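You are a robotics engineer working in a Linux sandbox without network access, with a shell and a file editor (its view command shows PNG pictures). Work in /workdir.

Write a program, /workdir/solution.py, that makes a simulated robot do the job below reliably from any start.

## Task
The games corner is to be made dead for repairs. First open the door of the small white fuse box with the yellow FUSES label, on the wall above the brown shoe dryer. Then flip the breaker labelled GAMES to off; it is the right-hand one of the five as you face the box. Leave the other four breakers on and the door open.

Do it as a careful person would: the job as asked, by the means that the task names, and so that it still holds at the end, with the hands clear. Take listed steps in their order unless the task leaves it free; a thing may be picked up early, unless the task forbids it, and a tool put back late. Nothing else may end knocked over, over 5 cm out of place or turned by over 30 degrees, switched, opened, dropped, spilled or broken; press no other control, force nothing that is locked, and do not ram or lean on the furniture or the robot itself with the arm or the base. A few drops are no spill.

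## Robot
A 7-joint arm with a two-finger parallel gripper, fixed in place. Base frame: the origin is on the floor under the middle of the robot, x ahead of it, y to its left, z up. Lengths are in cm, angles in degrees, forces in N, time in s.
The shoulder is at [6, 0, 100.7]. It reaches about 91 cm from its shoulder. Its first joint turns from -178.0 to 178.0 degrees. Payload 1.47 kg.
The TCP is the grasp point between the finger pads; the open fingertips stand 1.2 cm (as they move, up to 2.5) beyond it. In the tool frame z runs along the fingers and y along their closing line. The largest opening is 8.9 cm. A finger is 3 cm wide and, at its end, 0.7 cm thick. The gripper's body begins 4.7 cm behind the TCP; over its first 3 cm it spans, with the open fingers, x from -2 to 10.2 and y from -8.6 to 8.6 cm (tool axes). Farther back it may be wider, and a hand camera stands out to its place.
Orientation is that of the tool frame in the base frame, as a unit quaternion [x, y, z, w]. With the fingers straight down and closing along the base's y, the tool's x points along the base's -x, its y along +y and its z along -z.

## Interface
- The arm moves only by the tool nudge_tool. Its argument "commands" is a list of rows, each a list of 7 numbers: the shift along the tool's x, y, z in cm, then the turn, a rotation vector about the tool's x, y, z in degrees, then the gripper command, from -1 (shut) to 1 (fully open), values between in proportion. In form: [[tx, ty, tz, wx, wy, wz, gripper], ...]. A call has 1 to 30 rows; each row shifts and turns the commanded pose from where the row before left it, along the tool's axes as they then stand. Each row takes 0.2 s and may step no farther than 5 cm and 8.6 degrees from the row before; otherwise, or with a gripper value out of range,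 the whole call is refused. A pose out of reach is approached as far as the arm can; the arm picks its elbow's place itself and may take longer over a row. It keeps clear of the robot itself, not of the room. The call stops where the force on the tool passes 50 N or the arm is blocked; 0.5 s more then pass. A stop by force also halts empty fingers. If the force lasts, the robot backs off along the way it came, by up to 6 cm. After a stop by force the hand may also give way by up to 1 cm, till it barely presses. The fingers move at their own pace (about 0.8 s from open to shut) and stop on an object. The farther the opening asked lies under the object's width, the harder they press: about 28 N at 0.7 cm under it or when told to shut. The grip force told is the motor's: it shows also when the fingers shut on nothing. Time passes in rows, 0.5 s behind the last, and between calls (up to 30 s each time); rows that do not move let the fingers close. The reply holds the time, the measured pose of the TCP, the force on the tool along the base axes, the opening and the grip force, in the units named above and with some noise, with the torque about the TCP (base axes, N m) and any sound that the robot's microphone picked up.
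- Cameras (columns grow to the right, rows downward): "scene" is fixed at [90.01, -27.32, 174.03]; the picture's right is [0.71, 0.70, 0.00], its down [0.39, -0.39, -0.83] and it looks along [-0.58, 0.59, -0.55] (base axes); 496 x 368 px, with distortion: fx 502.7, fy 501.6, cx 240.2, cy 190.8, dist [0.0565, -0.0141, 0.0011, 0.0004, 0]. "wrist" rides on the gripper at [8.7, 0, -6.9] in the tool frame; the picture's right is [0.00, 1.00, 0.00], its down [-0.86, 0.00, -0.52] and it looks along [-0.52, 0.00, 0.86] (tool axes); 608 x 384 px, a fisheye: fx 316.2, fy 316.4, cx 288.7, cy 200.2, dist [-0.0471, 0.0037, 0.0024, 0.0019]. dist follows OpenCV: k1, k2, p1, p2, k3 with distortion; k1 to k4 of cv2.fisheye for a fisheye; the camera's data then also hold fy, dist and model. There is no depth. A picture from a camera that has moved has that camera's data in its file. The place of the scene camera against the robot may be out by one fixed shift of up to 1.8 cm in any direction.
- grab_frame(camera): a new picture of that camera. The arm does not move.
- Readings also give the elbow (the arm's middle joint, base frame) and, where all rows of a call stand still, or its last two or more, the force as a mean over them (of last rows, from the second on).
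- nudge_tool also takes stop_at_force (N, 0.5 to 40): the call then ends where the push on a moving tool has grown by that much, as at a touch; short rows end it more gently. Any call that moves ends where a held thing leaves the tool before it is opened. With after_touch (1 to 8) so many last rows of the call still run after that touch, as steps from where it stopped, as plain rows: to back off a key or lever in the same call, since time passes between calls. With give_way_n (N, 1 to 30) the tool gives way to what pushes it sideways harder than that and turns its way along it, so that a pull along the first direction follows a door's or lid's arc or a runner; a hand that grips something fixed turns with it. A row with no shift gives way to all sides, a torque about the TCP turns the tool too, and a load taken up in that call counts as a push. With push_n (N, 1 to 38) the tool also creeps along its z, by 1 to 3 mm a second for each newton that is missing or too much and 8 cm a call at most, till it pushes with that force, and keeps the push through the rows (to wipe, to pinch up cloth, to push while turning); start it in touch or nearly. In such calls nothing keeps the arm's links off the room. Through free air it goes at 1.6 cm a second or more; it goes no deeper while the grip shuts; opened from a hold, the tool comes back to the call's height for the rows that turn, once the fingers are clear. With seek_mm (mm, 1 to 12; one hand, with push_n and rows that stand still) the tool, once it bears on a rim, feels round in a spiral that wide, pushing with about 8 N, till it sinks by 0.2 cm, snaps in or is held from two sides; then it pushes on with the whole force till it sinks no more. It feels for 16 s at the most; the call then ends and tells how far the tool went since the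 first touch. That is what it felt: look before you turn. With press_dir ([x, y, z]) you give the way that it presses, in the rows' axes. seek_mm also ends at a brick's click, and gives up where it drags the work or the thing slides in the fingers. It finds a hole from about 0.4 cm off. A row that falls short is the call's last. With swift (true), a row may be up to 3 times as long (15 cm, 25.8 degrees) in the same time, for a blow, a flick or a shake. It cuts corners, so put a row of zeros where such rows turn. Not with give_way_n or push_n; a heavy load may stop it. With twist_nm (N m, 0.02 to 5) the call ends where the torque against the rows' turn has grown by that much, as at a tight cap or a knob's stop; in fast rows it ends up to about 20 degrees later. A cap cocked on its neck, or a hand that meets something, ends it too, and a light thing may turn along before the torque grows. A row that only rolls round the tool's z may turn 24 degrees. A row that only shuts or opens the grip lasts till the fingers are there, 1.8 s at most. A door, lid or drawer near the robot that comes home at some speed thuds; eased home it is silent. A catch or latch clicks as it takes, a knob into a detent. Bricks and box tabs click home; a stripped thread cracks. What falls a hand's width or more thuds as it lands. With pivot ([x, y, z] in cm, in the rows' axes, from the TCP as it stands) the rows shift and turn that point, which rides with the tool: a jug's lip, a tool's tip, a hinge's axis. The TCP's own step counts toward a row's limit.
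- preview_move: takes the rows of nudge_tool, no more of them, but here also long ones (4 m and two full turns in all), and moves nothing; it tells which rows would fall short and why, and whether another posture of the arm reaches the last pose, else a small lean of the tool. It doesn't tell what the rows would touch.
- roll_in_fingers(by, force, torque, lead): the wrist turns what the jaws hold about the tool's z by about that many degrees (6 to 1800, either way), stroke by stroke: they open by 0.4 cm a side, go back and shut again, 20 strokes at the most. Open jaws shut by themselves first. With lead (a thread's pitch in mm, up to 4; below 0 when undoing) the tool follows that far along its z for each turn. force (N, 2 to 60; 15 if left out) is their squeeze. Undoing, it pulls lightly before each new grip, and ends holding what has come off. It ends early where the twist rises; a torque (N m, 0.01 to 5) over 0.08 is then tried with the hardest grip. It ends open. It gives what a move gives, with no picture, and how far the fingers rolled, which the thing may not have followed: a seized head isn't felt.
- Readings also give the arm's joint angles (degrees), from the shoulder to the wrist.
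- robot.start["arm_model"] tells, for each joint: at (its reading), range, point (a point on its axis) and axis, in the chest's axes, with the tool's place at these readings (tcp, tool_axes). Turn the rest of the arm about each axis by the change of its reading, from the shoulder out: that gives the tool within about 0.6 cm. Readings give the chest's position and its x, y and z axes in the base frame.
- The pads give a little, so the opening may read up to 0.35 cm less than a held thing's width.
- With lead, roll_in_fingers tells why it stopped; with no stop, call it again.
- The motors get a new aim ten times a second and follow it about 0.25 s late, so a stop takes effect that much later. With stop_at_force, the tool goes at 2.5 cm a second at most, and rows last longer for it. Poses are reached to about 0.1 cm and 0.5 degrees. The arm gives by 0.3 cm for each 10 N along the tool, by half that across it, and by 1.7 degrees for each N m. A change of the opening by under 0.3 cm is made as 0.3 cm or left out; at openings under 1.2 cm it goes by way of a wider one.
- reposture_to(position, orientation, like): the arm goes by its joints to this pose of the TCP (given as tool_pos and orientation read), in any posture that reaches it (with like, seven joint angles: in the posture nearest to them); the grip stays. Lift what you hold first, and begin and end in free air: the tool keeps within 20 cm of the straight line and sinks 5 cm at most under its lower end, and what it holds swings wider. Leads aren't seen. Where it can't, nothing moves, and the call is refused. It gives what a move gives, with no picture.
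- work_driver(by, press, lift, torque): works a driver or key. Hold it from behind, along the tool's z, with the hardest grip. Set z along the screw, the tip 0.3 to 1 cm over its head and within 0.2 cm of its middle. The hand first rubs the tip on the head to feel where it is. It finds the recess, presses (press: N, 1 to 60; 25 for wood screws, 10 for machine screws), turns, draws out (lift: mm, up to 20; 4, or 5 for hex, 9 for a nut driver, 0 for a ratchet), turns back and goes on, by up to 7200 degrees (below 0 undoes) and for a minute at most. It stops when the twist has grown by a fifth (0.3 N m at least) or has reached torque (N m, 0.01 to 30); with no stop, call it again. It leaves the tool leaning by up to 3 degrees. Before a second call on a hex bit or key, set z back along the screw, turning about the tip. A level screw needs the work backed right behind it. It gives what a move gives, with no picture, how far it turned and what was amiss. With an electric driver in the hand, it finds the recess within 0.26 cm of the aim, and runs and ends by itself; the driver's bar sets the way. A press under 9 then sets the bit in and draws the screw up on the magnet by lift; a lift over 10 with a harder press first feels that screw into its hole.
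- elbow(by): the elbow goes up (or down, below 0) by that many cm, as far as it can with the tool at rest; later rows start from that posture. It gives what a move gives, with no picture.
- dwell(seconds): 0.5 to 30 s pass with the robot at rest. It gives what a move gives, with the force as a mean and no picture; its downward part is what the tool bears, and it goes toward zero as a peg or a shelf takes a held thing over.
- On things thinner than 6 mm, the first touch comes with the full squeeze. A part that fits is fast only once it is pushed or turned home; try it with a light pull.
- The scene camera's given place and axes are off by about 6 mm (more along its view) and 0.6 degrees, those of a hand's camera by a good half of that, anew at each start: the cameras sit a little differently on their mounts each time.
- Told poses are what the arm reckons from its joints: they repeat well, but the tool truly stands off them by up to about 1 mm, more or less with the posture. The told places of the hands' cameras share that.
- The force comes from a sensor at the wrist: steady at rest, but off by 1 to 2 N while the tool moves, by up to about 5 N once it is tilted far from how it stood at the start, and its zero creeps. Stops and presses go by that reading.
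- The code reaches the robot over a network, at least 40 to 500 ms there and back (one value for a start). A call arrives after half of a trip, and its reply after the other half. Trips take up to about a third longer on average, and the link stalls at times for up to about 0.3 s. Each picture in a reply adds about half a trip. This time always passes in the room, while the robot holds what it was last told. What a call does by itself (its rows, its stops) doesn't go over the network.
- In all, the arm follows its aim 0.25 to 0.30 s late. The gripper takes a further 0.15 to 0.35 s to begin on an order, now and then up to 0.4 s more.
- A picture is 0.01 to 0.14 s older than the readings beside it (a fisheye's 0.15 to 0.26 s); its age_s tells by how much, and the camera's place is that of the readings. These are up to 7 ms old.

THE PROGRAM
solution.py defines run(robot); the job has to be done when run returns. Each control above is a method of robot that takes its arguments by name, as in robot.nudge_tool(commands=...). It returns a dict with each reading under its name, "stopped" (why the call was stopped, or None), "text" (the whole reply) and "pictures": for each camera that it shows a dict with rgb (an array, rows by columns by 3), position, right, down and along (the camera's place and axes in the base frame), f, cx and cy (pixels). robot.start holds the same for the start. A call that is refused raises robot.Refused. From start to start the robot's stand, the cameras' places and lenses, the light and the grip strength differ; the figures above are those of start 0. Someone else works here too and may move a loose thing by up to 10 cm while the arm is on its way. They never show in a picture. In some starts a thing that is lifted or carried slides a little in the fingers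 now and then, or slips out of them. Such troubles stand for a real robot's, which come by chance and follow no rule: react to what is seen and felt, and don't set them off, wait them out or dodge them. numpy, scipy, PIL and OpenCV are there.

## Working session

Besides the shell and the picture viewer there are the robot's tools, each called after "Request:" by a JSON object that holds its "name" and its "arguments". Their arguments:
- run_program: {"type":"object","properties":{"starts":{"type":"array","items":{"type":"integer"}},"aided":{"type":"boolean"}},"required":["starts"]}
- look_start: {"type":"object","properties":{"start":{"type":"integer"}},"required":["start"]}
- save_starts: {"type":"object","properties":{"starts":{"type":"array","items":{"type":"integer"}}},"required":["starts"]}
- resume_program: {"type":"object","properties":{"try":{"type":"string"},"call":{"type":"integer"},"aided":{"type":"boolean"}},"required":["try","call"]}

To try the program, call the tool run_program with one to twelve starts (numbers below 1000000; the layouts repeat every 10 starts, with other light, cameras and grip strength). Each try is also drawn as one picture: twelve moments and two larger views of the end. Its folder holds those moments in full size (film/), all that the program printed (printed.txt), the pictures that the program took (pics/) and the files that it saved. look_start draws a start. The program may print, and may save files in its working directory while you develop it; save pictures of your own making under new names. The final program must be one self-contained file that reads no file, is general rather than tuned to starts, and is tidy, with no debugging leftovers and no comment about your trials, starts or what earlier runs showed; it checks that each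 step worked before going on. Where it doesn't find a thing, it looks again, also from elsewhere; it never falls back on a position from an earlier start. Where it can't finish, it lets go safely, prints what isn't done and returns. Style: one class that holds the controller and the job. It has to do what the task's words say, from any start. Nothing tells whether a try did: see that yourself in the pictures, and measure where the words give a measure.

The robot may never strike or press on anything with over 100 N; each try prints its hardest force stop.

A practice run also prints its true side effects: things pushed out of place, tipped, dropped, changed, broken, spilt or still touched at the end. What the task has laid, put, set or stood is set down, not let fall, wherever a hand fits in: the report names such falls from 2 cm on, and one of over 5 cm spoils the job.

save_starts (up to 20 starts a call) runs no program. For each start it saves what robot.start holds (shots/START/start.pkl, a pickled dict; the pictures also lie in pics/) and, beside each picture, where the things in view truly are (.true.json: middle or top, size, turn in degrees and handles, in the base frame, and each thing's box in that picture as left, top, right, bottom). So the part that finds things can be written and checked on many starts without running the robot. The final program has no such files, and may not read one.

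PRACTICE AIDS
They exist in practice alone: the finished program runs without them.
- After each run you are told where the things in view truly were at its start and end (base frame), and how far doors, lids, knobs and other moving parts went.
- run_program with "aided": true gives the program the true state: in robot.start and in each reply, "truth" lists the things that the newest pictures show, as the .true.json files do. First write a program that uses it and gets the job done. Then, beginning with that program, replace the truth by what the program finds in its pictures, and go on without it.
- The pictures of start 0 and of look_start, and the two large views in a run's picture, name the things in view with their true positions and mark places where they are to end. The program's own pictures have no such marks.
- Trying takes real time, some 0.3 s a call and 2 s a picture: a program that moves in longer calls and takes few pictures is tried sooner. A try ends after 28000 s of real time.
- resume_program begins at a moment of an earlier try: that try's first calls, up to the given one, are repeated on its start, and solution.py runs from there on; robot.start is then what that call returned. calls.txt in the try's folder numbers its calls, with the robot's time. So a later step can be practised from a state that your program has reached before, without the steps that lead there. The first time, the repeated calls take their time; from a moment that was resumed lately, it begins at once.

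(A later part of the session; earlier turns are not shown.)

Request:
{"name": "run_program", "arguments": {"starts": [0,1,2,3,5,6,7,8,9]}}

```text
start 0: the program ran to its end; ended at 114 s after 60 calls; force stops 0; side effects: none; picture: runs/009_start0/film.png
truly, at the start (base frame, cm): fuse box door middle [61.8, 31.0, 120.0], turned to 0.0 degrees (shut 0.0, open 120.0)
truly, at the end (base frame, cm): fuse box door middle [35.2, 34.2, 120.0], turned to 100.7 degrees (shut 0.0, open 120.0); games breaker middle [71.3, 25.3, 119.4], turned to -28.0 degrees (shut -28.0, open 28.0); care breaker middle [63.8, 33.4, 120.6], turned to 28.0 degrees (shut -28.0, open 28.0); air breaker middle [67.5, 29.3, 120.6], turned to 28.0 degrees (shut -28.0, open 28.0); bench breaker middle [60.0, 37.4, 120.6], turned to 28.0 degrees (shut -28.0, open 28.0); cardio breaker middle [56.3, 41.4, 120.6], turned to 28.0 degrees (shut -28.0, open 28.0); gel dispenser lever middle [84.2, 4.6, 146.4], turned to -0.0 degrees (shut 0.0, open 14.0)
truly, parts that move: fuse box door turns from 0 (shut) to 120 (open) degrees: 0 at the start, 0 to 100.7 on the way, 100.7 at the end; gel dispenser lever turns from 0 (shut) to 14 (open) degrees: -0 at the start, -0 to -0 on the way, -0 at the end; fresh air fan dial turns from -75 (shut) to 75 (open) degrees: -75 at the start, -75 to -75 on the way, -75 at the end; air filter door turns from 0 (shut) to 110 (open) degrees: 0 at the start, 0 to 0 on the way, 0 at the end; games breaker turns from -28 (shut) to 28 (open) degrees: 28 at the start, -28 to 28 on the way, -28 at the end; air breaker turns from -28 (shut) to 28 (open) degrees: 28 at the start, 28 to 28 on the way, 28 at the end; care breaker turns from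 -28 (shut) to 28 (open) degrees: 28 at the start, 28 to 28 on the way, 28 at the end; bench breaker turns from -28 (shut) to 28 (open) degrees: 28 at the start, 28 to 28 on the way, 28 at the end
0.4  0.   0.3] gap 0.0 q [ 132  -53  -77  102   49  -15 -100] el [24. 57. -1.] stopped in row 22: the force on the tool changed by as much as was asked; the commanded pose now lies on the row's line, as far along as the tool got  []
## touch_breaker ((-2.1721617635243167), (3.6754232071736768))
S press_lever 91.3 p [28.13 -1.23  3.72] F [0.2 0.4 0.6] gap 0.0 q [ 130  -54  -75  104   49  -17 -100] el [24. 58. -2.]   []
S press_lever 92.6 p [28.1  -1.23  3.41] F [0.  0.4 0.4] gap 0.0 q [ 130  -54  -75  104   49  -17 -101] el [24. 58. -2.]   []
S press_lever 93.9 p [28.11 -1.21  3.1 ] F [0.2 0.3 0.5] gap 0.0 q [ 130  -55  -75  105   48  -18 -101] el [25. 58. -2.]   []
S press_lever 95.2 p [28.13 -1.19  2.81] F [0.2 0.5 0.6] gap 0.0 q [ 130  -56  -75  105   48  -18 -101] el [25. 58. -2.]   []
S press_lever 96.4 p [28.15 -1.21  2.48] F [0.2 0.3 0.6] gap 0.0 q [ 130  -56  -75  106   47  -18 -101] el [25. 58. -3.]   []
S press_lever 97.7 p [28.1  -1.19  2.21] F [0.2 0.4 0.6] gap 0.0 q [ 130  -57  -74  106   47  -19 -101] el [25. 58. -3.]   []
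S press_lever 99.0 p [28.12 -1.17  2.19] F [0.9 0.5 4.2] gap 0.0 q [ 130  -58  -74  106   46  -19 -102] el [26. 58. -3.]   []
S press_lever 100.2 p [28.13 -1.15  2.16] F [1.2 0.8 6.6] gap 0.0 q [ 130  -58  -74  106   46  -20 -102] el [26. 58. -4.]   []
S press_lever 101.5 p [28.14 -1.12  2.13] F [ 0.3 -0.2 10.2] gap 0.0 q [ 130  -59  -74  107   45  -20 -102] el [26. 57. -4.]   []
S press_lever 102.8 p [28.11 -1.13  1.21] F [-1.7 -1.6  6.4] gap 0.0 q [ 130  -60  -74  107   45  -21 -102] el [26. 58. -4.]   []
S press_lever 104.1 p [28.13 -1.11  1.05] F [-1.1 -0.9  4.8] gap 0.0 q [ 131  -61  -74  108   44  -21 -102] el [26. 57. -5.]   []
S press_lever 105.4 p [28.12 -1.1   0.97] F [-0.8 -0.6  7.2] gap 0.0 q [ 131  -62  -74  108   43  -21 -102] el [26. 57. -5.]   []
S press_lever 106.6 p [28.13 -1.07  0.52] F [-1.5 -0.9  4.9] gap 0.0 q [ 131  -62  -74  108   43  -22 -102] el [27. 57. -5.]  click []
S press_lever 109.7 p [28.12  4.83  3.71] F [0.  0.4 0.6] gap 0.0 q [115 -55 -67 116  49 -17 -98] el [25. 64. -2.]   []
S locate_levers 111.8 p [25.84 13.01  0.05] F [-0.2  0.3  0.4] gap 8.86 q [ 102  -67  -56  135   51  -22 -102] el [26. 71. -6.]   []
S locate_levers 113.8 p [17.85 12.96 -0.03] F [0.  0.4 0.7] gap 8.86 q [111 -69 -52 143  47 -39 -96] el [27. 68. -7.]   []
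## locate_levers [[ 6.06 -3.71  0.07]  [11.51 -3.78  0.01]  [16.98 -3.74 -0.02]  [22.48 -3.42  0.1 ]  [28.   -3.24 -0.73]]
Done: the door is open and GAMES is off.

start 1: the program ran to its end; ended at 123 s after 60 calls; force stops 0; side effects: none; picture: runs/009_start1/film.png
truly, at the start (base frame, cm): fuse box door middle [60.4, 36.1, 120.0], turned to 0.0 degrees (shut 0.0, open 120.0)
truly, at the end (base frame, cm): fuse box door middle [33.9, 39.7, 120.0], turned to 101.3 degrees (shut 0.0, open 120.0); games breaker middle [69.8, 30.2, 119.4], turned to -28.0 degrees (shut -28.0, open 28.0); care breaker middle [62.5, 38.4, 120.6], turned to 28.0 degrees (shut -28.0, open 28.0); air breaker middle [66.2, 34.3, 120.6], turned to 28.0 degrees (shut -28.0, open 28.0); bench breaker middle [58.8, 42.5, 120.6], turned to 28.0 degrees (shut -28.0, open 28.0); cardio breaker middle [55.1, 46.5, 120.6], turned to 28.0 degrees (shut -28.0, open 28.0); gel dispenser lever middle [82.5, 9.3, 146.4], turned to -0.0 degrees (shut 0.0, open 14.0)
truly, parts that move: fuse box door turns from 0 (shut) to 120 (open) degrees: 0 at the start, 0 to 101.3 on the way, 101.3 at the end; gel dispenser lever turns from 0 (shut) to 14 (open) degrees: -0 at the start, -0 to -0 on the way, -0 at the end; games breaker turns from -28 (shut) to 28 (open) degrees: 28 at the start, -28 to 28 on the way, -28 at the end; air breaker turns from -28 (shut) to 28 (open) degrees: 28 at the start, 28 to 28 on the way, 28 at the end; care breaker turns from -28 (shut) to 28 (open) degrees: 28 at the start, 28 to 28 on the way, 28 at the end; bench breaker turns from -28 (shut) to 28 (open) degrees: 28 at the start, 28 to 28 on the way, 28 at the end; cardio breaker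 turns from -28 (shut) to 28 (open) degrees: 28 at the start, 28 to 28 on the way, 28 at the end
-20 -56] el [26. 62.  1.]   []
S touch_breaker 94.5 p [27.92 -1.68  3.87] F [-0.8  0.3  0.1] gap 0.0 q [136 -45 -88 107  12 -19 -56] el [26. 58.  1.] stopped in row 20: the force on the tool changed by as much as was asked; the commanded pose now lies on the row's line, as far along as the tool got  []
## touch_breaker ((-1.6835705944689674), (3.798874934410759))
S press_lever 96.3 p [27.8  -0.71  3.84] F [-0.2  0.7 -0.1] gap 0.0 q [134 -45 -86 110  12 -20 -56] el [26. 59.  1.]   []
S press_lever 97.8 p [27.84 -0.71  3.48] F [-0.2  0.7  0.1] gap 0.0 q [134 -46 -86 110  11 -20 -56] el [26. 59.  1.]   []
S press_lever 99.3 p [27.85 -0.67  3.2 ] F [-0.2  0.6  0.1] gap 0.0 q [134 -46 -86 110  11 -20 -56] el [26. 59.  0.]   []
S press_lever 100.8 p [27.83 -0.69  2.91] F [-0.3  0.6  0.2] gap 0.0 q [134 -47 -86 110  11 -21 -57] el [26. 59.  0.]   []
S press_lever 102.2 p [27.84 -0.67  2.6 ] F [-0.2  0.7  0.1] gap 0.0 q [134 -47 -86 111  10 -21 -57] el [27. 59.  0.]   []
S press_lever 103.7 p [27.84 -0.66  2.31] F [-0.3  0.8  0.1] gap 0.0 q [134 -47 -86 111  10 -21 -57] el [27. 59. -0.]   []
S press_lever 105.2 p [27.86 -0.68  2.2 ] F [0.  0.7 2.6] gap 0.0 q [134 -48 -86 111  10 -22 -57] el [27. 59. -0.]   []
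S press_lever 106.6 p [27.85 -0.64  2.16] F [0.2 0.7 6.2] gap 0.0 q [134 -48 -86 112   9 -22 -57] el [27. 59. -0.]   []
S press_lever 108.1 p [27.85 -0.59  2.13] F [-1.2 -0.6  9.3] gap 0.0 q [134 -49 -86 112   9 -22 -57] el [27. 59. -0.]   []
S press_lever 109.6 p [27.85 -0.54  2.  ] F [-2.  -1.3 11.2] gap 0.0 q [134 -49 -86 112   9 -23 -57] el [27. 59. -1.]   []
S press_lever 111.1 p [27.89 -0.64  1.06] F [-2.4 -1.4  4.8] gap 0.0 q [134 -50 -87 112   9 -23 -58] el [27. 59. -1.]   []
S press_lever 112.5 p [27.89 -0.64  1.04] F [-1.5 -1.4  6.2] gap 0.0 q [135 -50 -87 112   8 -24 -58] el [27. 59. -1.]   []
S press_lever 114.0 p [27.87 -0.59  0.54] F [-1.7 -1.6  4.6] gap 0.0 q [135 -50 -87 113   8 -24 -58] el [28. 59. -1.]  click []
S press_lever 117.5 p [27.81  5.36  3.76] F [-0.2  0.6 -0.1] gap 0.0 q [118 -47 -75 122  10 -20 -54] el [26. 65.  1.]   []
S locate_levers 119.7 p [25.81 12.97  0.04] F [-0.3  0.6 -0. ] gap 8.84 q [101 -53 -65 141   8 -26 -53] el [26. 72. -1.]   []
S locate_levers 122.4 p [17.75 12.96 -0.03] F [-0.3  0.6 -0. ] gap 8.84 q [103 -45 -58 146  15 -36 -50] el [24. 70.  3.]   []
## locate_levers [[ 5.87 -4.1  -0.06]  [11.35 -3.93 -0.02]  [16.84 -3.81  0.  ]  [22.29 -3.56  0.08]  [27.81 -3.28 -0.66]]
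Done: the door is open and GAMES is off.

start 2: the program ran to its end; ended at 102 s after 59 calls; force stops 0; side effects: none; picture: runs/009_start2/film.png
truly, at the start (base frame, cm): fuse box door middle [59.3, 32.5, 120.0], turned to 0.0 degrees (shut 0.0, open 120.0)
truly, at the end (base frame, cm): fuse box door middle [32.1, 37.2, 120.0], turned to 105.5 degrees (shut 0.0, open 120.0); games breaker middle [68.7, 26.6, 119.4], turned to -28.0 degrees (shut -28.0, open 28.0); care breaker middle [61.3, 34.8, 120.6], turned to 28.0 degrees (shut -28.0, open 28.0); air breaker middle [65.0, 30.7, 120.6], turned to 28.0 degrees (shut -28.0, open 28.0); bench breaker middle [57.6, 38.8, 120.6], turned to 28.0 degrees (shut -28.0, open 28.0); cardio breaker middle [53.9, 42.9, 120.6], turned to 28.0 degrees (shut -28.0, open 28.0); gel dispenser lever middle [81.4, 5.7, 146.4], turned to -0.0 degrees (shut 0.0, open 14.0)
truly, parts that move: fuse box door turns from 0 (shut) to 120 (open) degrees: 0 at the start, 0 to 105.6 on the way, 105.5 at the end; gel dispenser lever turns from 0 (shut) to 14 (open) degrees: -0 at the start, -0 to -0 on the way, -0 at the end; fresh air fan dial turns from -75 (shut) to 75 (open) degrees: -75 at the start, -75 to -75 on the way, -75 at the end; air filter door turns from 0 (shut) to 110 (open) degrees: 0 at the start, 0 to 0 on the way, 0 at the end; games breaker turns from -28 (shut) to 28 (open) degrees: 28 at the start, -28 to 28 on the way, -28 at the end; air breaker turns from -28 (shut) to 28 (open) degrees: 28 at the start, 28 to 28 on the way, 28 at the end; care breaker turns from -28 (shut) to 28 (open) degrees: 28 at the start, 28 to 28 on the way, 28 at the end; bench breaker turns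 from -28 (shut) to 28 (open) degrees: 28 at the start, 28 to 28 on the way, 28 at the end
.75  0.02]  [28.03 -3.87 -0.02]]
S touch_breaker 76.3 p [27.99  2.46  3.73] F [-0.1 -0.3 -0.3] gap 0.0 q [116 -46 -76 123   5 -21 -49] el [26. 62.  2.]   []
S touch_breaker 81.0 p [27.91 -1.94  3.73] F [-0.4 -0.5 -0.2] gap 0.0 q [128 -45 -84 114   5 -20 -50] el [27. 58.  1.] stopped in row 21: the force on the tool changed by as much as was asked; the commanded pose now lies on the row's line, as far along as the tool got  []
## touch_breaker ((-1.9423565101875129), (3.6821082743289937))
S press_lever 82.5 p [28.03 -0.99  3.7 ] F [-0.5 -0.2 -0.2] gap 0.0 q [125 -45 -83 116   5 -21 -49] el [26. 58.  1.]   []
S press_lever 83.7 p [28.03 -1.01  3.4 ] F [-0.4 -0.4 -0. ] gap 0.0 q [125 -45 -83 116   5 -21 -49] el [27. 58.  1.]   []
S press_lever 84.9 p [28.04 -1.01  3.09] F [-0.2 -0.3 -0.2] gap 0.0 q [125 -45 -83 116   5 -22 -49] el [27. 58.  1.]   []
S press_lever 86.1 p [28.05 -0.99  2.78] F [-0.4 -0.3 -0.3] gap 0.0 q [125 -46 -84 117   4 -22 -49] el [27. 58.  1.]   []
S press_lever 87.2 p [28.04 -0.99  2.5 ] F [-0.4 -0.5 -0.2] gap 0.0 q [126 -46 -84 117   4 -22 -50] el [27. 58.  1.]   []
S press_lever 88.4 p [28.05 -0.98  2.44] F [ 0.1 -0.8  3. ] gap 0.0 q [126 -46 -84 117   4 -23 -50] el [27. 58.  1.]   []
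S press_lever 89.6 p [28.04 -0.94  2.4 ] F [ 0.2 -0.8  5.9] gap 0.0 q [126 -47 -84 117   4 -23 -50] el [27. 58.  1.]   []
S press_lever 90.8 p [28.02 -0.89  2.32] F [ 0.5 -0.6  9.2] gap 0.0 q [126 -47 -84 118   3 -24 -50] el [27. 58.  0.]   []
S press_lever 92.0 p [28.05 -0.9   1.75] F [-3.1 -2.8  9. ] gap 0.0 q [126 -47 -84 118   3 -24 -50] el [27. 58.  0.]   []
S press_lever 93.1 p [28.04 -0.93  1.29] F [-0.  -0.9  3.5] gap 0.0 q [126 -48 -84 118   3 -24 -50] el [28. 58.  0.]   []
S press_lever 94.3 p [28.04 -0.89  1.2 ] F [-1.7 -2.2  6.6] gap 0.0 q [126 -48 -85 118   3 -24 -50] el [28. 58.  0.]   []
S press_lever 95.5 p [28.02 -0.89  0.79] F [-2.7 -2.6  4.2] gap 0.0 q [126 -48 -85 119   2 -25 -50] el [28. 58. -0.]  click []
S press_lever 98.5 p [28.03  5.04  3.72] F [-0.3 -0.4 -0. ] gap 0.0 q [109 -46 -72 127   4 -21 -47] el [26. 65.  1.]   []
S locate_levers 100.4 p [25.92 12.93  0.02] F [-0.5 -0.4 -0.4] gap 8.88 q [ 92 -54 -62 146   1 -24 -47] el [26. 72. -1.]   []
S locate_levers 102.3 p [17.96 13.03 -0.01] F [-0.5 -0.2 -0.5] gap 8.88 q [ 90 -45 -52 152  10 -34 -42] el [22. 70.  3.]   []
## locate_levers [[ 6.01 -3.72  0.08]  [11.42 -3.86  0.  ]  [16.95 -3.84 -0.01]  [22.44 -3.66  0.06]  [27.97 -3.48 -0.78]]
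Done: the door is open and GAMES is off.

start 3: the program ran to its end; ended at 108 s after 59 calls; force stops 0; side effects: none; picture: runs/009_start3/film.png
truly, at the start (base frame, cm): fuse box door middle [61.4, 30.0, 120.0], turned to 0.0 degrees (shut 0.0, open 120.0)
truly, at the end (base frame, cm): fuse box door middle [34.8, 33.4, 120.0], turned to 100.7 degrees (shut 0.0, open 120.0); games breaker middle [70.8, 24.2, 119.4], turned to -28.0 degrees (shut -28.0, open 28.0); care breaker middle [63.4, 32.3, 120.6], turned to 28.0 degrees (shut -28.0, open 28.0); air breaker middle [67.1, 28.2, 120.6], turned to 28.0 degrees (shut -28.0, open 28.0); bench breaker middle [59.7, 36.3, 120.6], turned to 28.0 degrees (shut -28.0, open 28.0); cardio breaker middle [56.0, 40.4, 120.6], turned to 28.0 degrees (shut -28.0, open 28.0); gel dispenser lever middle [83.5, 3.3, 146.4], turned to -0.0 degrees (shut 0.0, open 14.0)
truly, parts that move: fuse box door turns from 0 (shut) to 120 (open) degrees: 0 at the start, 0 to 100.7 on the way, 100.7 at the end; gel dispenser lever turns from 0 (shut) to 14 (open) degrees: -0 at the start, -0 to -0 on the way, -0 at the end; fresh air fan dial turns from -75 (shut) to 75 (open) degrees: -75 at the start, -75 to -75 on the way, -75 at the end; games breaker turns from -28 (shut) to 28 (open) degrees: 28 at the start, -28 to 28 on the way, -28 at the end; air breaker turns from -28 (shut) to 28 (open) degrees: 28 at the start, 28 to 28 on the way, 28 at the end; care breaker turns from -28 (shut) to 28 (open) degrees: 28 at the start, 28 to 28 on the way, 28 at the end; bench breaker turns from -28 (shut) to 28 (open) degrees: 28 at the start, 28 to 28 on the way, 28 at the end; cardio breaker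 turns from -28 (shut) to 28 (open) degrees: 28 at the start, 28 to 28 on the way, 28 at the end
.49  0.03]  [28.05 -3.54  0.01]]
S touch_breaker 81.1 p [28.    2.88  3.74] F [ 0.5 -0.7  3.1] gap 0.0 q [-64  50  96 117 -22 -15 -28] el [23. 62. -0.]   []
S touch_breaker 85.6 p [28.01 -1.35  3.72] F [-0.4 -1.7  2.9] gap 0.0 q [-53  49  90 109 -21 -14 -29] el [23. 58. -0.] stopped in row 19: the force on the tool changed by as much as was asked; the commanded pose now lies on the row's line, as far along as the tool got  []
## touch_breaker ((-1.3459482571455386), (3.7118616997978338))
S press_lever 87.2 p [28.05 -0.36  3.7 ] F [ 0.6 -0.8  3. ] gap 0.0 q [-56  49  91 111 -21 -15 -29] el [23. 59. -0.]   []
S press_lever 88.5 p [28.   -0.38  3.48] F [ 0.6 -0.9  2.9] gap 0.0 q [-56  49  91 111 -21 -15 -29] el [23. 59. -0.]   []
S press_lever 89.7 p [28.02 -0.37  3.16] F [ 0.5 -1.   2.9] gap 0.0 q [-56  49  91 111 -22 -15 -29] el [23. 59. -0.]   []
S press_lever 90.9 p [27.98 -0.35  2.86] F [ 0.5 -1.   3. ] gap 0.0 q [-56  49  90 112 -22 -16 -29] el [23. 59. -0.]   []
S press_lever 92.1 p [28.   -0.35  2.68] F [ 0.5 -1.   5.2] gap 0.0 q [-55  50  90 112 -22 -16 -29] el [23. 59. -1.]   []
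S press_lever 93.4 p [28.   -0.33  2.66] F [ 1.4 -0.4  9. ] gap 0.0 q [-55  50  90 112 -22 -16 -29] el [23. 59. -1.]   []
S press_lever 94.6 p [27.99 -0.3   2.61] F [ 1.6 -0.5 12.2] gap 0.0 q [-55  50  90 112 -22 -17 -29] el [23. 59. -1.]   []
S press_lever 95.8 p [27.99 -0.27  2.57] F [ 0.4 -1.7 15.8] gap 0.0 q [-55  50  90 112 -22 -17 -29] el [23. 59. -1.]   []
S press_lever 97.0 p [27.99 -0.12  2.32] F [-2.3 -3.8 16.2] gap 0.0 q [-56  50  90 113 -22 -17 -29] el [23. 59. -1.]   []
S press_lever 98.3 p [28.04 -0.24  1.48] F [-0.2 -2.2  8.9] gap 0.0 q [-55  51  89 113 -22 -18 -30] el [23. 59. -1.]   []
S press_lever 99.5 p [28.04 -0.24  1.4 ] F [-0.3 -2.  11.7] gap 0.0 q [-55  51  89 113 -23 -18 -30] el [24. 59. -1.]   []
S press_lever 100.7 p [28.   -0.25  1.01] F [-0.5 -1.9 11. ] gap 0.0 q [-55  51  89 114 -23 -19 -30] el [24. 59. -1.]  click []
S press_lever 103.7 p [27.98  5.64  3.74] F [ 0.5 -1.   3. ] gap 0.0 q [-71  51 100 122 -24 -14 -27] el [22. 65. -0.]   []
S locate_levers 105.8 p [25.93 12.97  0.01] F [ 0.3 -1.   2.9] gap 8.9 q [-88  55 107 139 -28 -18 -26] el [21. 72. -2.]   []
S locate_levers 108.0 p [17.87 12.97 -0.11] F [ 0.5 -1.1  3.1] gap 8.9 q [-94  43 117 148 -20 -29 -20] el [16. 71.  3.]   []
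## locate_levers [[ 5.93 -4.15 -0.19]  [11.45 -4.06 -0.16]  [16.98 -3.94 -0.13]  [22.5  -3.71 -0.05]  [28.02 -3.24 -0.72]]
Done: the door is open and GAMES is off.

start 5: the program ran to its end; ended at 120 s after 64 calls; force stops 0; side effects: none; picture: runs/009_start5/film.png
truly, at the start (base frame, cm): fuse box door middle [54.0, 30.8, 120.0], turned to 0.0 degrees (shut 0.0, open 120.0)
truly, at the end (base frame, cm): fuse box door middle [25.7, 40.9, 120.0], turned to 119.9 degrees (shut 0.0, open 120.0); games breaker middle [63.1, 24.6, 119.4], turned to -28.0 degrees (shut -28.0, open 28.0); care breaker middle [56.1, 33.0, 120.6], turned to 28.0 degrees (shut -28.0, open 28.0); air breaker middle [59.6, 28.8, 120.6], turned to 28.0 degrees (shut -28.0, open 28.0); bench breaker middle [52.6, 37.3, 120.6], turned to 28.0 degrees (shut -28.0, open 28.0); cardio breaker middle [49.1, 41.5, 120.6], turned to 28.0 degrees (shut -28.0, open 28.0); gel dispenser lever middle [74.8, 3.1, 146.4], turned to -0.0 degrees (shut 0.0, open 14.0)
truly, parts that move: fuse box door turns from 0 (shut) to 120 (open) degrees: 0 at the start, 0 to 119.9 on the way, 119.9 at the end; gel dispenser lever turns from 0 (shut) to 14 (open) degrees: -0 at the start, -0 to -0 on the way, -0 at the end; air filter door turns from 0 (shut) to 110 (open) degrees: 0 at the start, 0 to 0 on the way, 0 at the end; games breaker turns from -28 (shut) to 28 (open) degrees: 28 at the start, -28 to 28 on the way, -28 at the end; air breaker turns from -28 (shut) to 28 (open) degrees: 28 at the start, 28 to 28 on the way, 28 at the end; care breaker turns from -28 (shut) to 28 (open) degrees: 28 at the start, 28 to 28 on the way, 28 at the end; bench breaker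 turns from -28 (shut) to 28 (open) degrees: 28 at the start, 28 to 28 on the way, 28 at the end; cardio breaker turns from -28 (shut) to 28 (open) degrees: 28 at the start, 28 to 28 on the way, 28 at the end
-54  -48   49] el [13. 49.  9.] stopped in row 21: the force on the tool changed by as much as was asked; the commanded pose now lies on the row's line, as far along as the tool got  []
## touch_breaker ((-1.7764960640446001), (3.920373488271122))
S press_lever 97.0 p [27.89 -0.77  3.94] F [ 0.  -0.7 -1.8] gap 0.0 q [-124   -4  127  118  -54  -47   47] el [13. 50.  9.]   []
S press_lever 98.3 p [27.87 -0.79  3.61] F [ 0.1 -0.9 -1.8] gap 0.0 q [-124   -4  127  118  -54  -48   47] el [13. 50.  9.]   []
S press_lever 99.6 p [27.87 -0.76  3.35] F [ 0.3 -0.8 -1.8] gap 0.0 q [-123   -4  126  119  -53  -48   46] el [13. 50.  9.]   []
S press_lever 100.9 p [27.87 -0.78  3.05] F [ 0.1 -0.8 -1.6] gap 0.0 q [-123   -4  126  119  -53  -49   46] el [13. 50.  9.]   []
S press_lever 102.2 p [27.88 -0.78  2.76] F [ 0.1 -0.8 -1.7] gap 0.0 q [-123   -5  126  119  -52  -49   45] el [13. 50.  9.]   []
S press_lever 103.5 p [27.89 -0.79  2.46] F [-0.  -0.9 -1.6] gap 0.0 q [-123   -5  126  120  -52  -50   45] el [13. 50.  9.]   []
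S press_lever 104.8 p [27.88 -0.78  2.45] F [ 0.5 -0.5  1.9] gap 0.0 q [-123   -5  126  120  -51  -50   44] el [13. 50.  9.]   []
S press_lever 106.1 p [27.88 -0.75  2.41] F [ 1.  -0.5  5.5] gap 0.0 q [-123   -6  126  120  -51  -51   44] el [13. 50.  9.]   []
S press_lever 107.4 p [27.86 -0.72  2.37] F [-0.6 -1.2  9. ] gap 0.0 q [-123   -6  126  120  -50  -51   44] el [13. 49.  9.]   []
S press_lever 108.7 p [27.89 -0.62  2.26] F [-1.8 -1.8 10.5] gap 0.0 q [-123   -6  126  121  -50  -52   43] el [13. 49.  9.]   []
S press_lever 110.0 p [27.97 -0.7   1.27] F [-2.  -2.3  3.6] gap 0.0 q [-123   -7  126  121  -49  -52   43] el [13. 49.  9.]   []
S press_lever 111.3 p [27.97 -0.7   1.26] F [-0.8 -1.5  5.5] gap 0.0 q [-123   -7  125  121  -49  -53   42] el [13. 49.  9.]   []
S press_lever 112.6 p [27.96 -0.66  0.77] F [-1.8 -2.1  3.7] gap 0.0 q [-123   -7  125  122  -49  -53   42] el [13. 49.  9.]  click []
S press_lever 115.9 p [27.9   5.23  3.94] F [ 0.1 -0.8 -1.7] gap 0.0 q [-124   12  128  130  -58  -42   38] el [15. 58.  9.]   []
S locate_levers 118.0 p [25.86 12.99 -0.04] F [ 0.  -0.7 -1.7] gap 8.87 q [-134   28  136  150  -55  -41   24] el [15. 66.  8.]   []
S locate_levers 120.1 p [17.87 13.01 -0.07] F [ 0.2 -0.8 -1.6] gap 8.87 q [-143   33  160  160  -31  -39   14] el [12. 69.  7.]   []
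## locate_levers [[ 5.89 -3.69  0.22]  [11.28 -3.96  0.09]  [16.87 -3.8   0.15]  [22.37 -3.58  0.23]  [27.94 -3.52 -0.62]]
Done: the door is open and GAMES is off.

start 6: the program ran to its end; ended at 126 s after 56 calls; force stops 0; side effects: none; picture: runs/009_start6/film.png
truly, at the start (base frame, cm): fuse box door middle [60.8, 24.2, 120.0], turned to 0.0 degrees (shut 0.0, open 120.0)
truly, at the end (base frame, cm): fuse box door middle [34.0, 29.6, 120.0], turned to 103.5 degrees (shut 0.0, open 120.0); games breaker middle [69.9, 18.0, 119.4], turned to -28.0 degrees (shut -28.0, open 28.0); care breaker middle [62.9, 26.5, 120.6], turned to 28.0 degrees (shut -28.0, open 28.0); air breaker middle [66.4, 22.2, 120.6], turned to 28.0 degrees (shut -28.0, open 28.0); bench breaker middle [59.4, 30.7, 120.6], turned to 28.0 degrees (shut -28.0, open 28.0); cardio breaker middle [55.8, 34.9, 120.6], turned to 28.0 degrees (shut -28.0, open 28.0); gel dispenser lever middle [81.7, -3.4, 146.4], turned to -0.0 degrees (shut 0.0, open 14.0)
truly, parts that move: fuse box door turns from 0 (shut) to 120 (open) degrees: 0 at the start, 0 to 103.9 on the way, 103.5 at the end; gel dispenser lever turns from 0 (shut) to 14 (open) degrees: -0 at the start, -0 to -0 on the way, -0 at the end; fresh air fan dial turns from -75 (shut) to 75 (open) degrees: -75 at the start, -75 to -75 on the way, -75 at the end; air filter door turns from 0 (shut) to 110 (open) degrees: 0 at the start, 0 to 0 on the way, 0 at the end; games breaker turns from -28 (shut) to 28 (open) degrees: 28 at the start, -28 to 28 on the way, -28 at the end; air breaker turns from -28 (shut) to 28 (open) degrees: 28 at the start, 28 to 28 on the way, 28 at the end; care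 breaker turns from -28 (shut) to 28 (open) degrees: 28 at the start, 28 to 28 on the way, 28 at the end; bench breaker turns from -28 (shut) to 28 (open) degrees: 28 at the start, 28 to 28 on the way, 28 at the end
l [ 7. 74.  6.]   []
S locate_levers 90.3 p [25.86 12.92  0.  ] F [-0.4  0.5 -0.6] gap 8.87 q [ 84 -60 -66 146  -6 -18 -47] el [22. 73. -2.]   []
S locate_levers 93.8 p [18.02 13.04  0.12] F [-0.6  0.6 -0.4] gap 8.87 q [ 81 -53 -56 154  -1 -28 -40] el [19. 72.  1.]   []
## locate_levers [[ 5.9  -3.92  0.32]  [11.38 -3.97  0.29]  [16.89 -4.    0.27]  [22.42 -3.8   0.33]  [27.95 -4.    0.28]]
S touch_breaker 98.1 p [27.84  2.33  3.9 ] F [-0.3  0.8 -0.6] gap 0.0 q [107 -52 -77 123  -6 -16 -44] el [24. 62.  0.]   []
S touch_breaker 102.4 p [27.97 -1.21  3.9 ] F [-1.2  0.2 -0.4] gap 0.0 q [116 -50 -82 117  -5 -17 -45] el [24. 59.  1.] stopped in row 17: the force on the tool changed by as much as was asked; the commanded pose now lies on the row's line, as far along as the tool got  []
## touch_breaker ((-1.2114343314472003), (3.9782831045052633))
S press_lever 104.4 p [28.   -0.23  4.01] F [-0.6  0.8 -0.5] gap 0.0 q [113 -50 -81 119  -5 -17 -44] el [24. 59.  1.]   []
S press_lever 106.0 p [27.97 -0.23  3.7 ] F [-0.5  0.6 -0.4] gap 0.0 q [114 -50 -81 119  -5 -17 -45] el [24. 59.  1.]   []
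S press_lever 107.5 p [27.98 -0.19  3.5 ] F [-0.3  0.5  1.8] gap 0.0 q [114 -51 -81 119  -5 -17 -45] el [24. 59.  0.]   []
S press_lever 109.0 p [27.98 -0.17  3.47] F [0.1 0.7 5.5] gap 0.0 q [114 -51 -81 119  -6 -18 -45] el [24. 59.  0.]   []
S press_lever 110.6 p [27.99 -0.13  3.43] F [0.4 0.8 9. ] gap 0.0 q [114 -51 -82 120  -6 -18 -45] el [24. 59.  0.]   []
S press_lever 112.1 p [27.98 -0.13  3.4 ] F [-0.5 -0.1 11.9] gap 0.0 q [114 -52 -82 120  -6 -18 -45] el [24. 59.  0.]   []
S press_lever 113.6 p [28.03 -0.13  2.37] F [-3.8 -2.1 10.1] gap 0.0 q [114 -52 -82 120  -6 -19 -45] el [25. 59. -0.]   []
S press_lever 115.2 p [28.03 -0.13  2.33] F [-2.2 -0.6  6.9] gap 0.0 q [114 -52 -82 120  -6 -19 -46] el [25. 59. -0.]   []
S press_lever 116.7 p [27.94 -0.1   1.82] F [-2.6 -0.2  6.1] gap 0.0 q [114 -53 -83 121  -7 -20 -46] el [25. 59. -1.]  click []
S press_lever 120.1 p [27.95  5.79  3.97] F [-0.5  0.6 -0.5] gap 0.0 q [ 99 -53 -72 129  -7 -15 -43] el [23. 66.  0.]   []
S locate_levers 122.5 p [25.96 13.03  0.08] F [-0.7  0.6 -0.7] gap 8.87 q [ 83 -61 -67 146 -10 -17 -44] el [22. 73. -3.]   []
S locate_levers 125.6 p [17.91 12.94 -0.08] F [-0.6  0.7 -0.7] gap 8.87 q [ 81 -52 -57 154  -4 -28 -38] el [19. 71.  2.]   []
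## locate_levers [[ 5.92 -3.89  0.33]  [11.33 -4.08  0.25]  [16.86 -4.16  0.21]  [22.4  -3.87  0.3 ]  [27.97 -3.84 -0.54]]
Done: the door is open and GAMES is off.

start 7: the program ran to its end; ended at 105 s after 59 calls; force stops 0; side effects: none; picture: runs/009_start7/film.png
truly, at the start (base frame, cm): fuse box door middle [61.3, 35.8, 120.0], turned to 0.0 degrees (shut 0.0, open 120.0)
truly, at the end (base frame, cm): fuse box door middle [34.6, 39.1, 120.0], turned to 101.9 degrees (shut 0.0, open 120.0); games breaker middle [70.9, 30.2, 119.4], turned to -28.0 degrees (shut -28.0, open 28.0); care breaker middle [63.3, 38.2, 120.6], turned to 28.0 degrees (shut -28.0, open 28.0); air breaker middle [67.1, 34.2, 120.6], turned to 28.0 degrees (shut -28.0, open 28.0); bench breaker middle [59.5, 42.2, 120.6], turned to 28.0 degrees (shut -28.0, open 28.0); cardio breaker middle [55.8, 46.2, 120.6], turned to 28.0 degrees (shut -28.0, open 28.0); gel dispenser lever middle [84.0, 9.6, 146.4], turned to -0.0 degrees (shut 0.0, open 14.0)
truly, parts that move: fuse box door turns from 0 (shut) to 120 (open) degrees: 0 at the start, 0 to 101.9 on the way, 101.9 at the end; gel dispenser lever turns from 0 (shut) to 14 (open) degrees: -0 at the start, -0 to -0 on the way, -0 at the end; games breaker turns from -28 (shut) to 28 (open) degrees: 28 at the start, -28 to 28 on the way, -28 at the end; air breaker turns from -28 (shut) to 28 (open) degrees: 28 at the start, 28 to 28 on the way, 28 at the end; care breaker turns from -28 (shut) to 28 (open) degrees: 28 at the start, 28 to 28 on the way, 28 at the end; bench breaker turns from -28 (shut) to 28 (open) degrees: 28 at the start, 28 to 28 on the way, 28 at the end; cardio breaker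 turns from -28 (shut) to 28 (open) degrees: 28 at the start, 28 to 28 on the way, 28 at the end
3.49  0.11]  [27.95 -3.8   0.01]]
S touch_breaker 77.5 p [27.96  2.51  3.69] F [-0.5 -0.3 -0.6] gap 0.0 q [126 -45 -83 116   5 -20 -49] el [26. 62.  1.]   []
S touch_breaker 82.3 p [27.87 -2.12  3.75] F [-1.3 -0.9 -0.7] gap 0.0 q [138 -45 -92 105   5 -19 -50] el [26. 57.  1.] stopped in row 21: the force on the tool changed by as much as was asked; the commanded pose now lies on the row's line, as far along as the tool got  []
## touch_breaker ((-2.118271006013781), (3.706792861191997))
S press_lever 84.0 p [28.03 -1.15  3.59] F [-0.8 -0.4 -0.6] gap 0.0 q [136 -45 -90 108   5 -19 -50] el [26. 58.  1.]   []
S press_lever 85.2 p [28.02 -1.14  3.35] F [-0.8 -0.4 -0.5] gap 0.0 q [136 -45 -90 108   5 -20 -50] el [26. 58.  1.]   []
S press_lever 86.4 p [28.01 -1.13  3.06] F [-0.9 -0.4 -0.5] gap 0.0 q [136 -46 -90 108   4 -20 -50] el [26. 58.  1.]   []
S press_lever 87.7 p [28.   -1.15  2.74] F [-1.  -0.5 -0.5] gap 0.0 q [136 -46 -90 108   4 -20 -50] el [26. 58.  1.]   []
S press_lever 88.9 p [28.01 -1.15  2.44] F [-0.9 -0.4 -0.6] gap 0.0 q [136 -46 -90 109   4 -21 -50] el [26. 58.  0.]   []
S press_lever 90.1 p [28.01 -1.12  2.39] F [-0.6 -0.5  2.5] gap 0.0 q [136 -47 -90 109   4 -21 -50] el [26. 58.  0.]   []
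S press_lever 91.3 p [27.99 -1.1   2.34] F [-1.  -1.3  5.3] gap 0.0 q [136 -47 -90 109   3 -22 -50] el [27. 58.  0.]   []
S press_lever 92.6 p [27.99 -1.07  2.3 ] F [-1.4 -1.7  8.6] gap 0.0 q [136 -47 -90 109   3 -22 -51] el [27. 58. -0.]   []
S press_lever 93.8 p [28.01 -1.03  1.44] F [-2.6 -2.2  5.9] gap 0.0 q [136 -48 -91 110   3 -22 -51] el [27. 58. -0.]   []
S press_lever 95.0 p [28.02 -1.08  1.25] F [-2.2 -1.7  3.9] gap 0.0 q [136 -48 -91 110   3 -22 -51] el [27. 58. -0.]   []
S press_lever 96.3 p [28.02 -1.04  1.14] F [-2.5 -2.2  5.6] gap 0.0 q [136 -48 -91 110   2 -23 -51] el [27. 58. -0.]   []
S press_lever 97.5 p [28.02 -1.01  0.71] F [-2.6 -2.3  4.4] gap 0.0 q [136 -49 -91 111   2 -23 -51] el [27. 58. -1.]  click []
S press_lever 100.5 p [27.98  4.85  3.61] F [-1.1 -0.6 -0.5] gap 0.0 q [119 -45 -79 120   3 -20 -48] el [26. 64.  1.]   []
S locate_levers 102.5 p [25.95 13.06  0.03] F [-1.2 -0.6 -0.6] gap 8.88 q [101 -51 -68 140   1 -26 -46] el [26. 72.  0.]   []
S locate_levers 104.7 p [17.89 12.95 -0.05] F [-0.8 -0.5 -0.6] gap 8.88 q [102 -42 -60 146   9 -35 -44] el [23. 70.  4.]   []
## locate_levers [[ 5.8  -3.85  0.03]  [11.25 -4.08 -0.09]  [16.84 -3.87 -0.03]  [22.35 -3.68  0.04]  [27.9  -3.6  -0.79]]
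Done: the door is open and GAMES is off.

start 8: the program ran to its end; ended at 107 s after 56 calls; force stops 0; side effects: none; picture: runs/009_start8/film.png
truly, at the start (base frame, cm): fuse box door middle [60.5, 31.2, 120.0], turned to 0.0 degrees (shut 0.0, open 120.0)
truly, at the end (base frame, cm): fuse box door middle [32.9, 37.5, 120.0], turned to 109.3 degrees (shut 0.0, open 120.0); games breaker middle [69.7, 25.2, 119.4], turned to -28.0 degrees (shut -28.0, open 28.0); care breaker middle [62.5, 33.4, 120.6], turned to 28.0 degrees (shut -28.0, open 28.0); air breaker middle [66.1, 29.3, 120.6], turned to 28.0 degrees (shut -28.0, open 28.0); bench breaker middle [58.9, 37.6, 120.6], turned to 28.0 degrees (shut -28.0, open 28.0); cardio breaker middle [55.3, 41.7, 120.6], turned to 28.0 degrees (shut -28.0, open 28.0); gel dispenser lever middle [82.0, 4.0, 146.4], turned to -0.0 degrees (shut 0.0, open 14.0)
truly, parts that move: fuse box door turns from 0 (shut) to 120 (open) degrees: 0 at the start, 0 to 109.3 on the way, 109.3 at the end; gel dispenser lever turns from 0 (shut) to 14 (open) degrees: -0 at the start, -0 to -0 on the way, -0 at the end; fresh air fan dial turns from -75 (shut) to 75 (open) degrees: -75 at the start, -75 to -75 on the way, -75 at the end; air filter door turns from 0 (shut) to 110 (open) degrees: 0 at the start, 0 to 0 on the way, 0 at the end; games breaker turns from -28 (shut) to 28 (open) degrees: 28 at the start, -28 to 28 on the way, -28 at the end; air breaker turns from -28 (shut) to 28 (open) degrees: 28 at the start, 28 to 28 on the way, 28 at the end; care breaker turns from -28 (shut) to 28 (open) degrees: 28 at the start, 28 to 28 on the way, 28 at the end; bench breaker turns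 from -28 (shut) to 28 (open) degrees: 28 at the start, 28 to 28 on the way, 28 at the end
2  -7 120  36  22 -41] el [ 3. 73.  9.]   []
S locate_levers 77.6 p [26.01 12.97  0.02] F [ 0.2 -0.1  0.4] gap 8.88 q [102 -68 -58 141  40 -29 -92] el [30. 70. -5.]   []
S locate_levers 79.8 p [17.84 13.01 -0.  ] F [0.2 0.  0.2] gap 8.88 q [111 -65 -54 147  40 -44 -85] el [30. 66. -4.]   []
## locate_levers [[ 5.91 -4.06  0.04]  [11.4  -4.08  0.04]  [16.93 -4.09  0.02]  [22.47 -3.61  0.19]  [28.   -3.78  0.11]]
S touch_breaker 83.3 p [28.02  2.53  3.86] F [0.5 0.3 0.2] gap 0.0 q [121 -55 -70 118  38 -23 -88] el [29. 61. -1.]   []
S touch_breaker 87.7 p [27.93 -1.48  3.86] F [-0.1 -0.2  0.4] gap 0.0 q [130 -53 -76 110  36 -23 -87] el [28. 57. -1.] stopped in row 19: the force on the tool changed by as much as was asked; the commanded pose now lies on the row's line, as far along as the tool got  []
## touch_breaker ((-1.4782800559231883), (3.81123350028997))
S press_lever 89.4 p [28.04 -0.48  3.75] F [0.3 0.1 0.2] gap 0.0 q [127 -54 -75 112  36 -23 -86] el [28. 58. -1.]   []
S press_lever 90.6 p [28.04 -0.48  3.43] F [0.3 0.2 0.3] gap 0.0 q [128 -54 -75 112  35 -23 -87] el [28. 58. -1.]   []
S press_lever 91.9 p [28.07 -0.45  3.22] F [ 0.4 -0.2  2.3] gap 0.0 q [128 -55 -75 113  35 -24 -87] el [29. 58. -1.]   []
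S press_lever 93.2 p [28.07 -0.45  3.21] F [-0.1 -1.6  5.6] gap 0.0 q [128 -55 -75 113  34 -24 -87] el [29. 58. -1.]   []
S press_lever 94.4 p [28.07 -0.39  3.14] F [ 0.4 -1.9  9. ] gap 0.0 q [128 -56 -75 113  34 -24 -87] el [29. 58. -2.]   []
S press_lever 95.7 p [28.07 -0.3   3.  ] F [-2.6 -3.  11.1] gap 0.0 q [128 -57 -74 114  33 -25 -87] el [29. 58. -2.]   []
S press_lever 97.0 p [28.01 -0.46  2.08] F [-1.  -1.1  3.7] gap 0.0 q [128 -57 -75 114  33 -25 -87] el [29. 58. -2.]   []
S press_lever 98.2 p [28.01 -0.44  2.05] F [-1.1 -0.6  6.6] gap 0.0 q [128 -58 -75 114  32 -25 -87] el [29. 58. -2.]   []
S press_lever 99.5 p [28.01 -0.41  1.56] F [-1.8 -1.4  4.5] gap 0.0 q [128 -58 -75 115  32 -26 -87] el [30. 58. -3.]  click []
S press_lever 102.4 p [28.05  5.52  3.78] F [-0.   0.2  0.5] gap 0.0 q [113 -55 -66 124  36 -23 -84] el [28. 64. -1.]   []
S locate_levers 104.4 p [25.93 13.06 -0.01] F [0.1 0.2 0.3] gap 8.88 q [100 -65 -58 142  36 -28 -86] el [29. 71. -4.]   []
S locate_levers 106.8 p [17.96 12.97  0.04] F [0.2 0.1 0.3] gap 8.88 q [109 -62 -54 148  37 -42 -81] el [29. 67. -3.]   []
## locate_levers [[ 5.88 -4.06  0.05]  [11.37 -4.05  0.04]  [16.97 -3.9   0.08]  [22.44 -3.7   0.15]  [27.99 -3.55 -0.68]]
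Done: the door is open and GAMES is off.

start 9: the program ran to its end; ended at 69 s after 40 calls; force stops 0; side effects: none; picture: runs/009_start9/film.png
truly, at the start (base frame, cm): fuse box door middle [53.3, 36.6, 120.0], turned to 0.0 degrees (shut 0.0, open 120.0)
truly, at the end (base frame, cm): fuse box door middle [26.4, 36.3, 120.0], turned to 101.7 degrees (shut 0.0, open 120.0); games breaker middle [63.4, 32.2, 120.6], turned to 28.0 degrees (shut -28.0, open 28.0); fresh air fan dial middle [4.8, 60.0, 135.0], turned to -75.0 degrees (shut -75.0, open 75.0); cardio breaker middle [46.4, 46.1, 120.6], turned to 28.0 degrees (shut -28.0, open 28.0); air filter door middle [-10.5, 72.7, 136.0], turned to 0.0 degrees (shut 0.0, open 110.0); bench breaker middle [50.7, 42.7, 120.6], turned to 28.0 degrees (shut -28.0, open 28.0)
truly, parts that move: fuse box door turns from 0 (shut) to 120 (open) degrees: 0 at the start, 0 to 101.7 on the way, 101.7 at the end; gel dispenser lever turns from 0 (shut) to 14 (open) degrees: -0 at the start, -0 to -0 on the way, -0 at the end; fresh air fan dial turns from -75 (shut) to 75 (open) degrees: -75 at the start, -75 to -75 on the way, -75 at the end; air filter door turns from 0 (shut) to 110 (open) degrees: 0 at the start, 0 to 0 on the way, 0 at the end; games breaker turns from -28 (shut) to 28 (open) degrees: 28 at the start, 28 to 28 on the way, 28 at the end; cardio breaker turns from -28 (shut) to 28 (open) degrees: 28 at the start, 28 to 28 on the way, 28 at the end; bench breaker turns from -28 (shut) to 28 (open) degrees: 28 at the start, 28 to 28 on the way, 28 at the end
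 [-1.2 -3.6 -0.4] gap 0.96 q [  2 -81  29 154  19  39  11] el [-19.  75. -10.]   []
S swing_door 44.8 p [ 7.71 29.43  0.  ] F [-1.3 -2.8 -0.6] gap 0.96 q [ 10 -82  34 149   0  53  38] el [-17.  78. -11.]   []
S swing_door 47.2 p [ 2.59 30.4  -0.01] F [-2.1 -3.2 -4. ] gap 0.96 q [ 17 -74  42 138 -13  69  60] el [-14.  79.  -8.]   []
S swing_door 50.2 p [-2.78 30.48  0.  ] F [-2.4 -1.8 -0. ] gap 0.96 q [ 57 -30  37 120 -44 106 104] el [ 2. 70.  8.]   []
S swing_door 52.5 p [-8.12 29.59 -0.02] F [-3.2 -2.1 -0.6] gap 0.96 q [ 63  -8  41 102 -47 127 120] el [ 0. 59. 10.]   []
S swing_door 54.5 p [-10.1   28.97  -0.01] F [-1.5 -1.  -0.6] gap 0.96 q [ 64   1  44  94 -48 135 126] el [-1. 55. 10.]   []
S set_fingers 56.7 p [-10.1   29.     0.09] F [-0.1  0.1 -1.3] gap 3.8 q [ 64   1  44  94 -48 135 126] el [-1. 55. 10.]   []
S let_go 58.7 p [-14.21  29.13   1.94] F [-0.2  0.4 -0.3] gap 3.8 q [ 71  12  47  80 -54 146 129] el [-3. 51.  8.]   []
## see_door_angle 100.5
The door stands open by 100 degrees.
S cross_door 61.3 p [-13.04  25.28  13.03] F [-0.1  0.3 -0.2] gap 3.8 q [ 67   0  47  81 -69 129  96] el [-1. 56. 10.]   ["out of reach, approached as far as the arm can: row 9 (row 9: the arm would meet the robot's body; short by 1.5 cm and 3.0 degrees)"]
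ELBOW cross_door 62.2 p [-13.05  25.26  13.  ] F [-0.2  0.4 -0.1] gap 3.8 q [ 67   0  47  81 -69 129  96] el [-1. 56. 10.]   []
S cross_door 63.0 p [-13.05  25.26  13.  ] F [-0.2  0.4 -0.1] gap 3.8 q [ 67   0  47  81 -69 129  96] el [-1. 56. 10.]   ["out of reach, approached as far as the arm can: row 1 (row 1: the arm would meet the robot's body; short by 1.5 cm and 3.0 degrees)"]
ELBOW cross_door 63.9 p [-13.05  25.26  13.  ] F [-0.1  0.4 -0.1] gap 3.8 q [ 67   0  47  81 -69 129  96] el [-1. 56. 10.]   []
S cross_door 64.7 p [-13.05  25.26  13.  ] F [-0.2  0.4 -0.2] gap 3.8 q [ 67   0  47  81 -69 129  96] el [-1. 56. 10.]   ["out of reach, approached as far as the arm can: row 1 (row 1: the arm would meet the robot's body; short by 1.5 cm and 3.0 degrees)"]
ELBOW cross_door 65.6 p [-13.05  25.26  13.  ] F [-0.2  0.4 -0.1] gap 3.8 q [ 67   0  47  81 -69 129  96] el [-1. 56. 10.]   []
S set_fingers 67.4 p [-13.05  25.26  13.  ] F [-0.2  0.4 -0.1] gap 3.8 q [ 67   0  47  81 -69 129  96] el [-1. 56. 10.]   []
S let_go 69.5 p [-16.85  27.09  14.72] F [-0.2  0.   0.1] gap 3.8 q [ 77  11  52  68 -82 142  94] el [-4. 52.  9.]   []
Stopped: the arm cannot get to where it has to go. Not done: switch the GAMES breaker off.
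```

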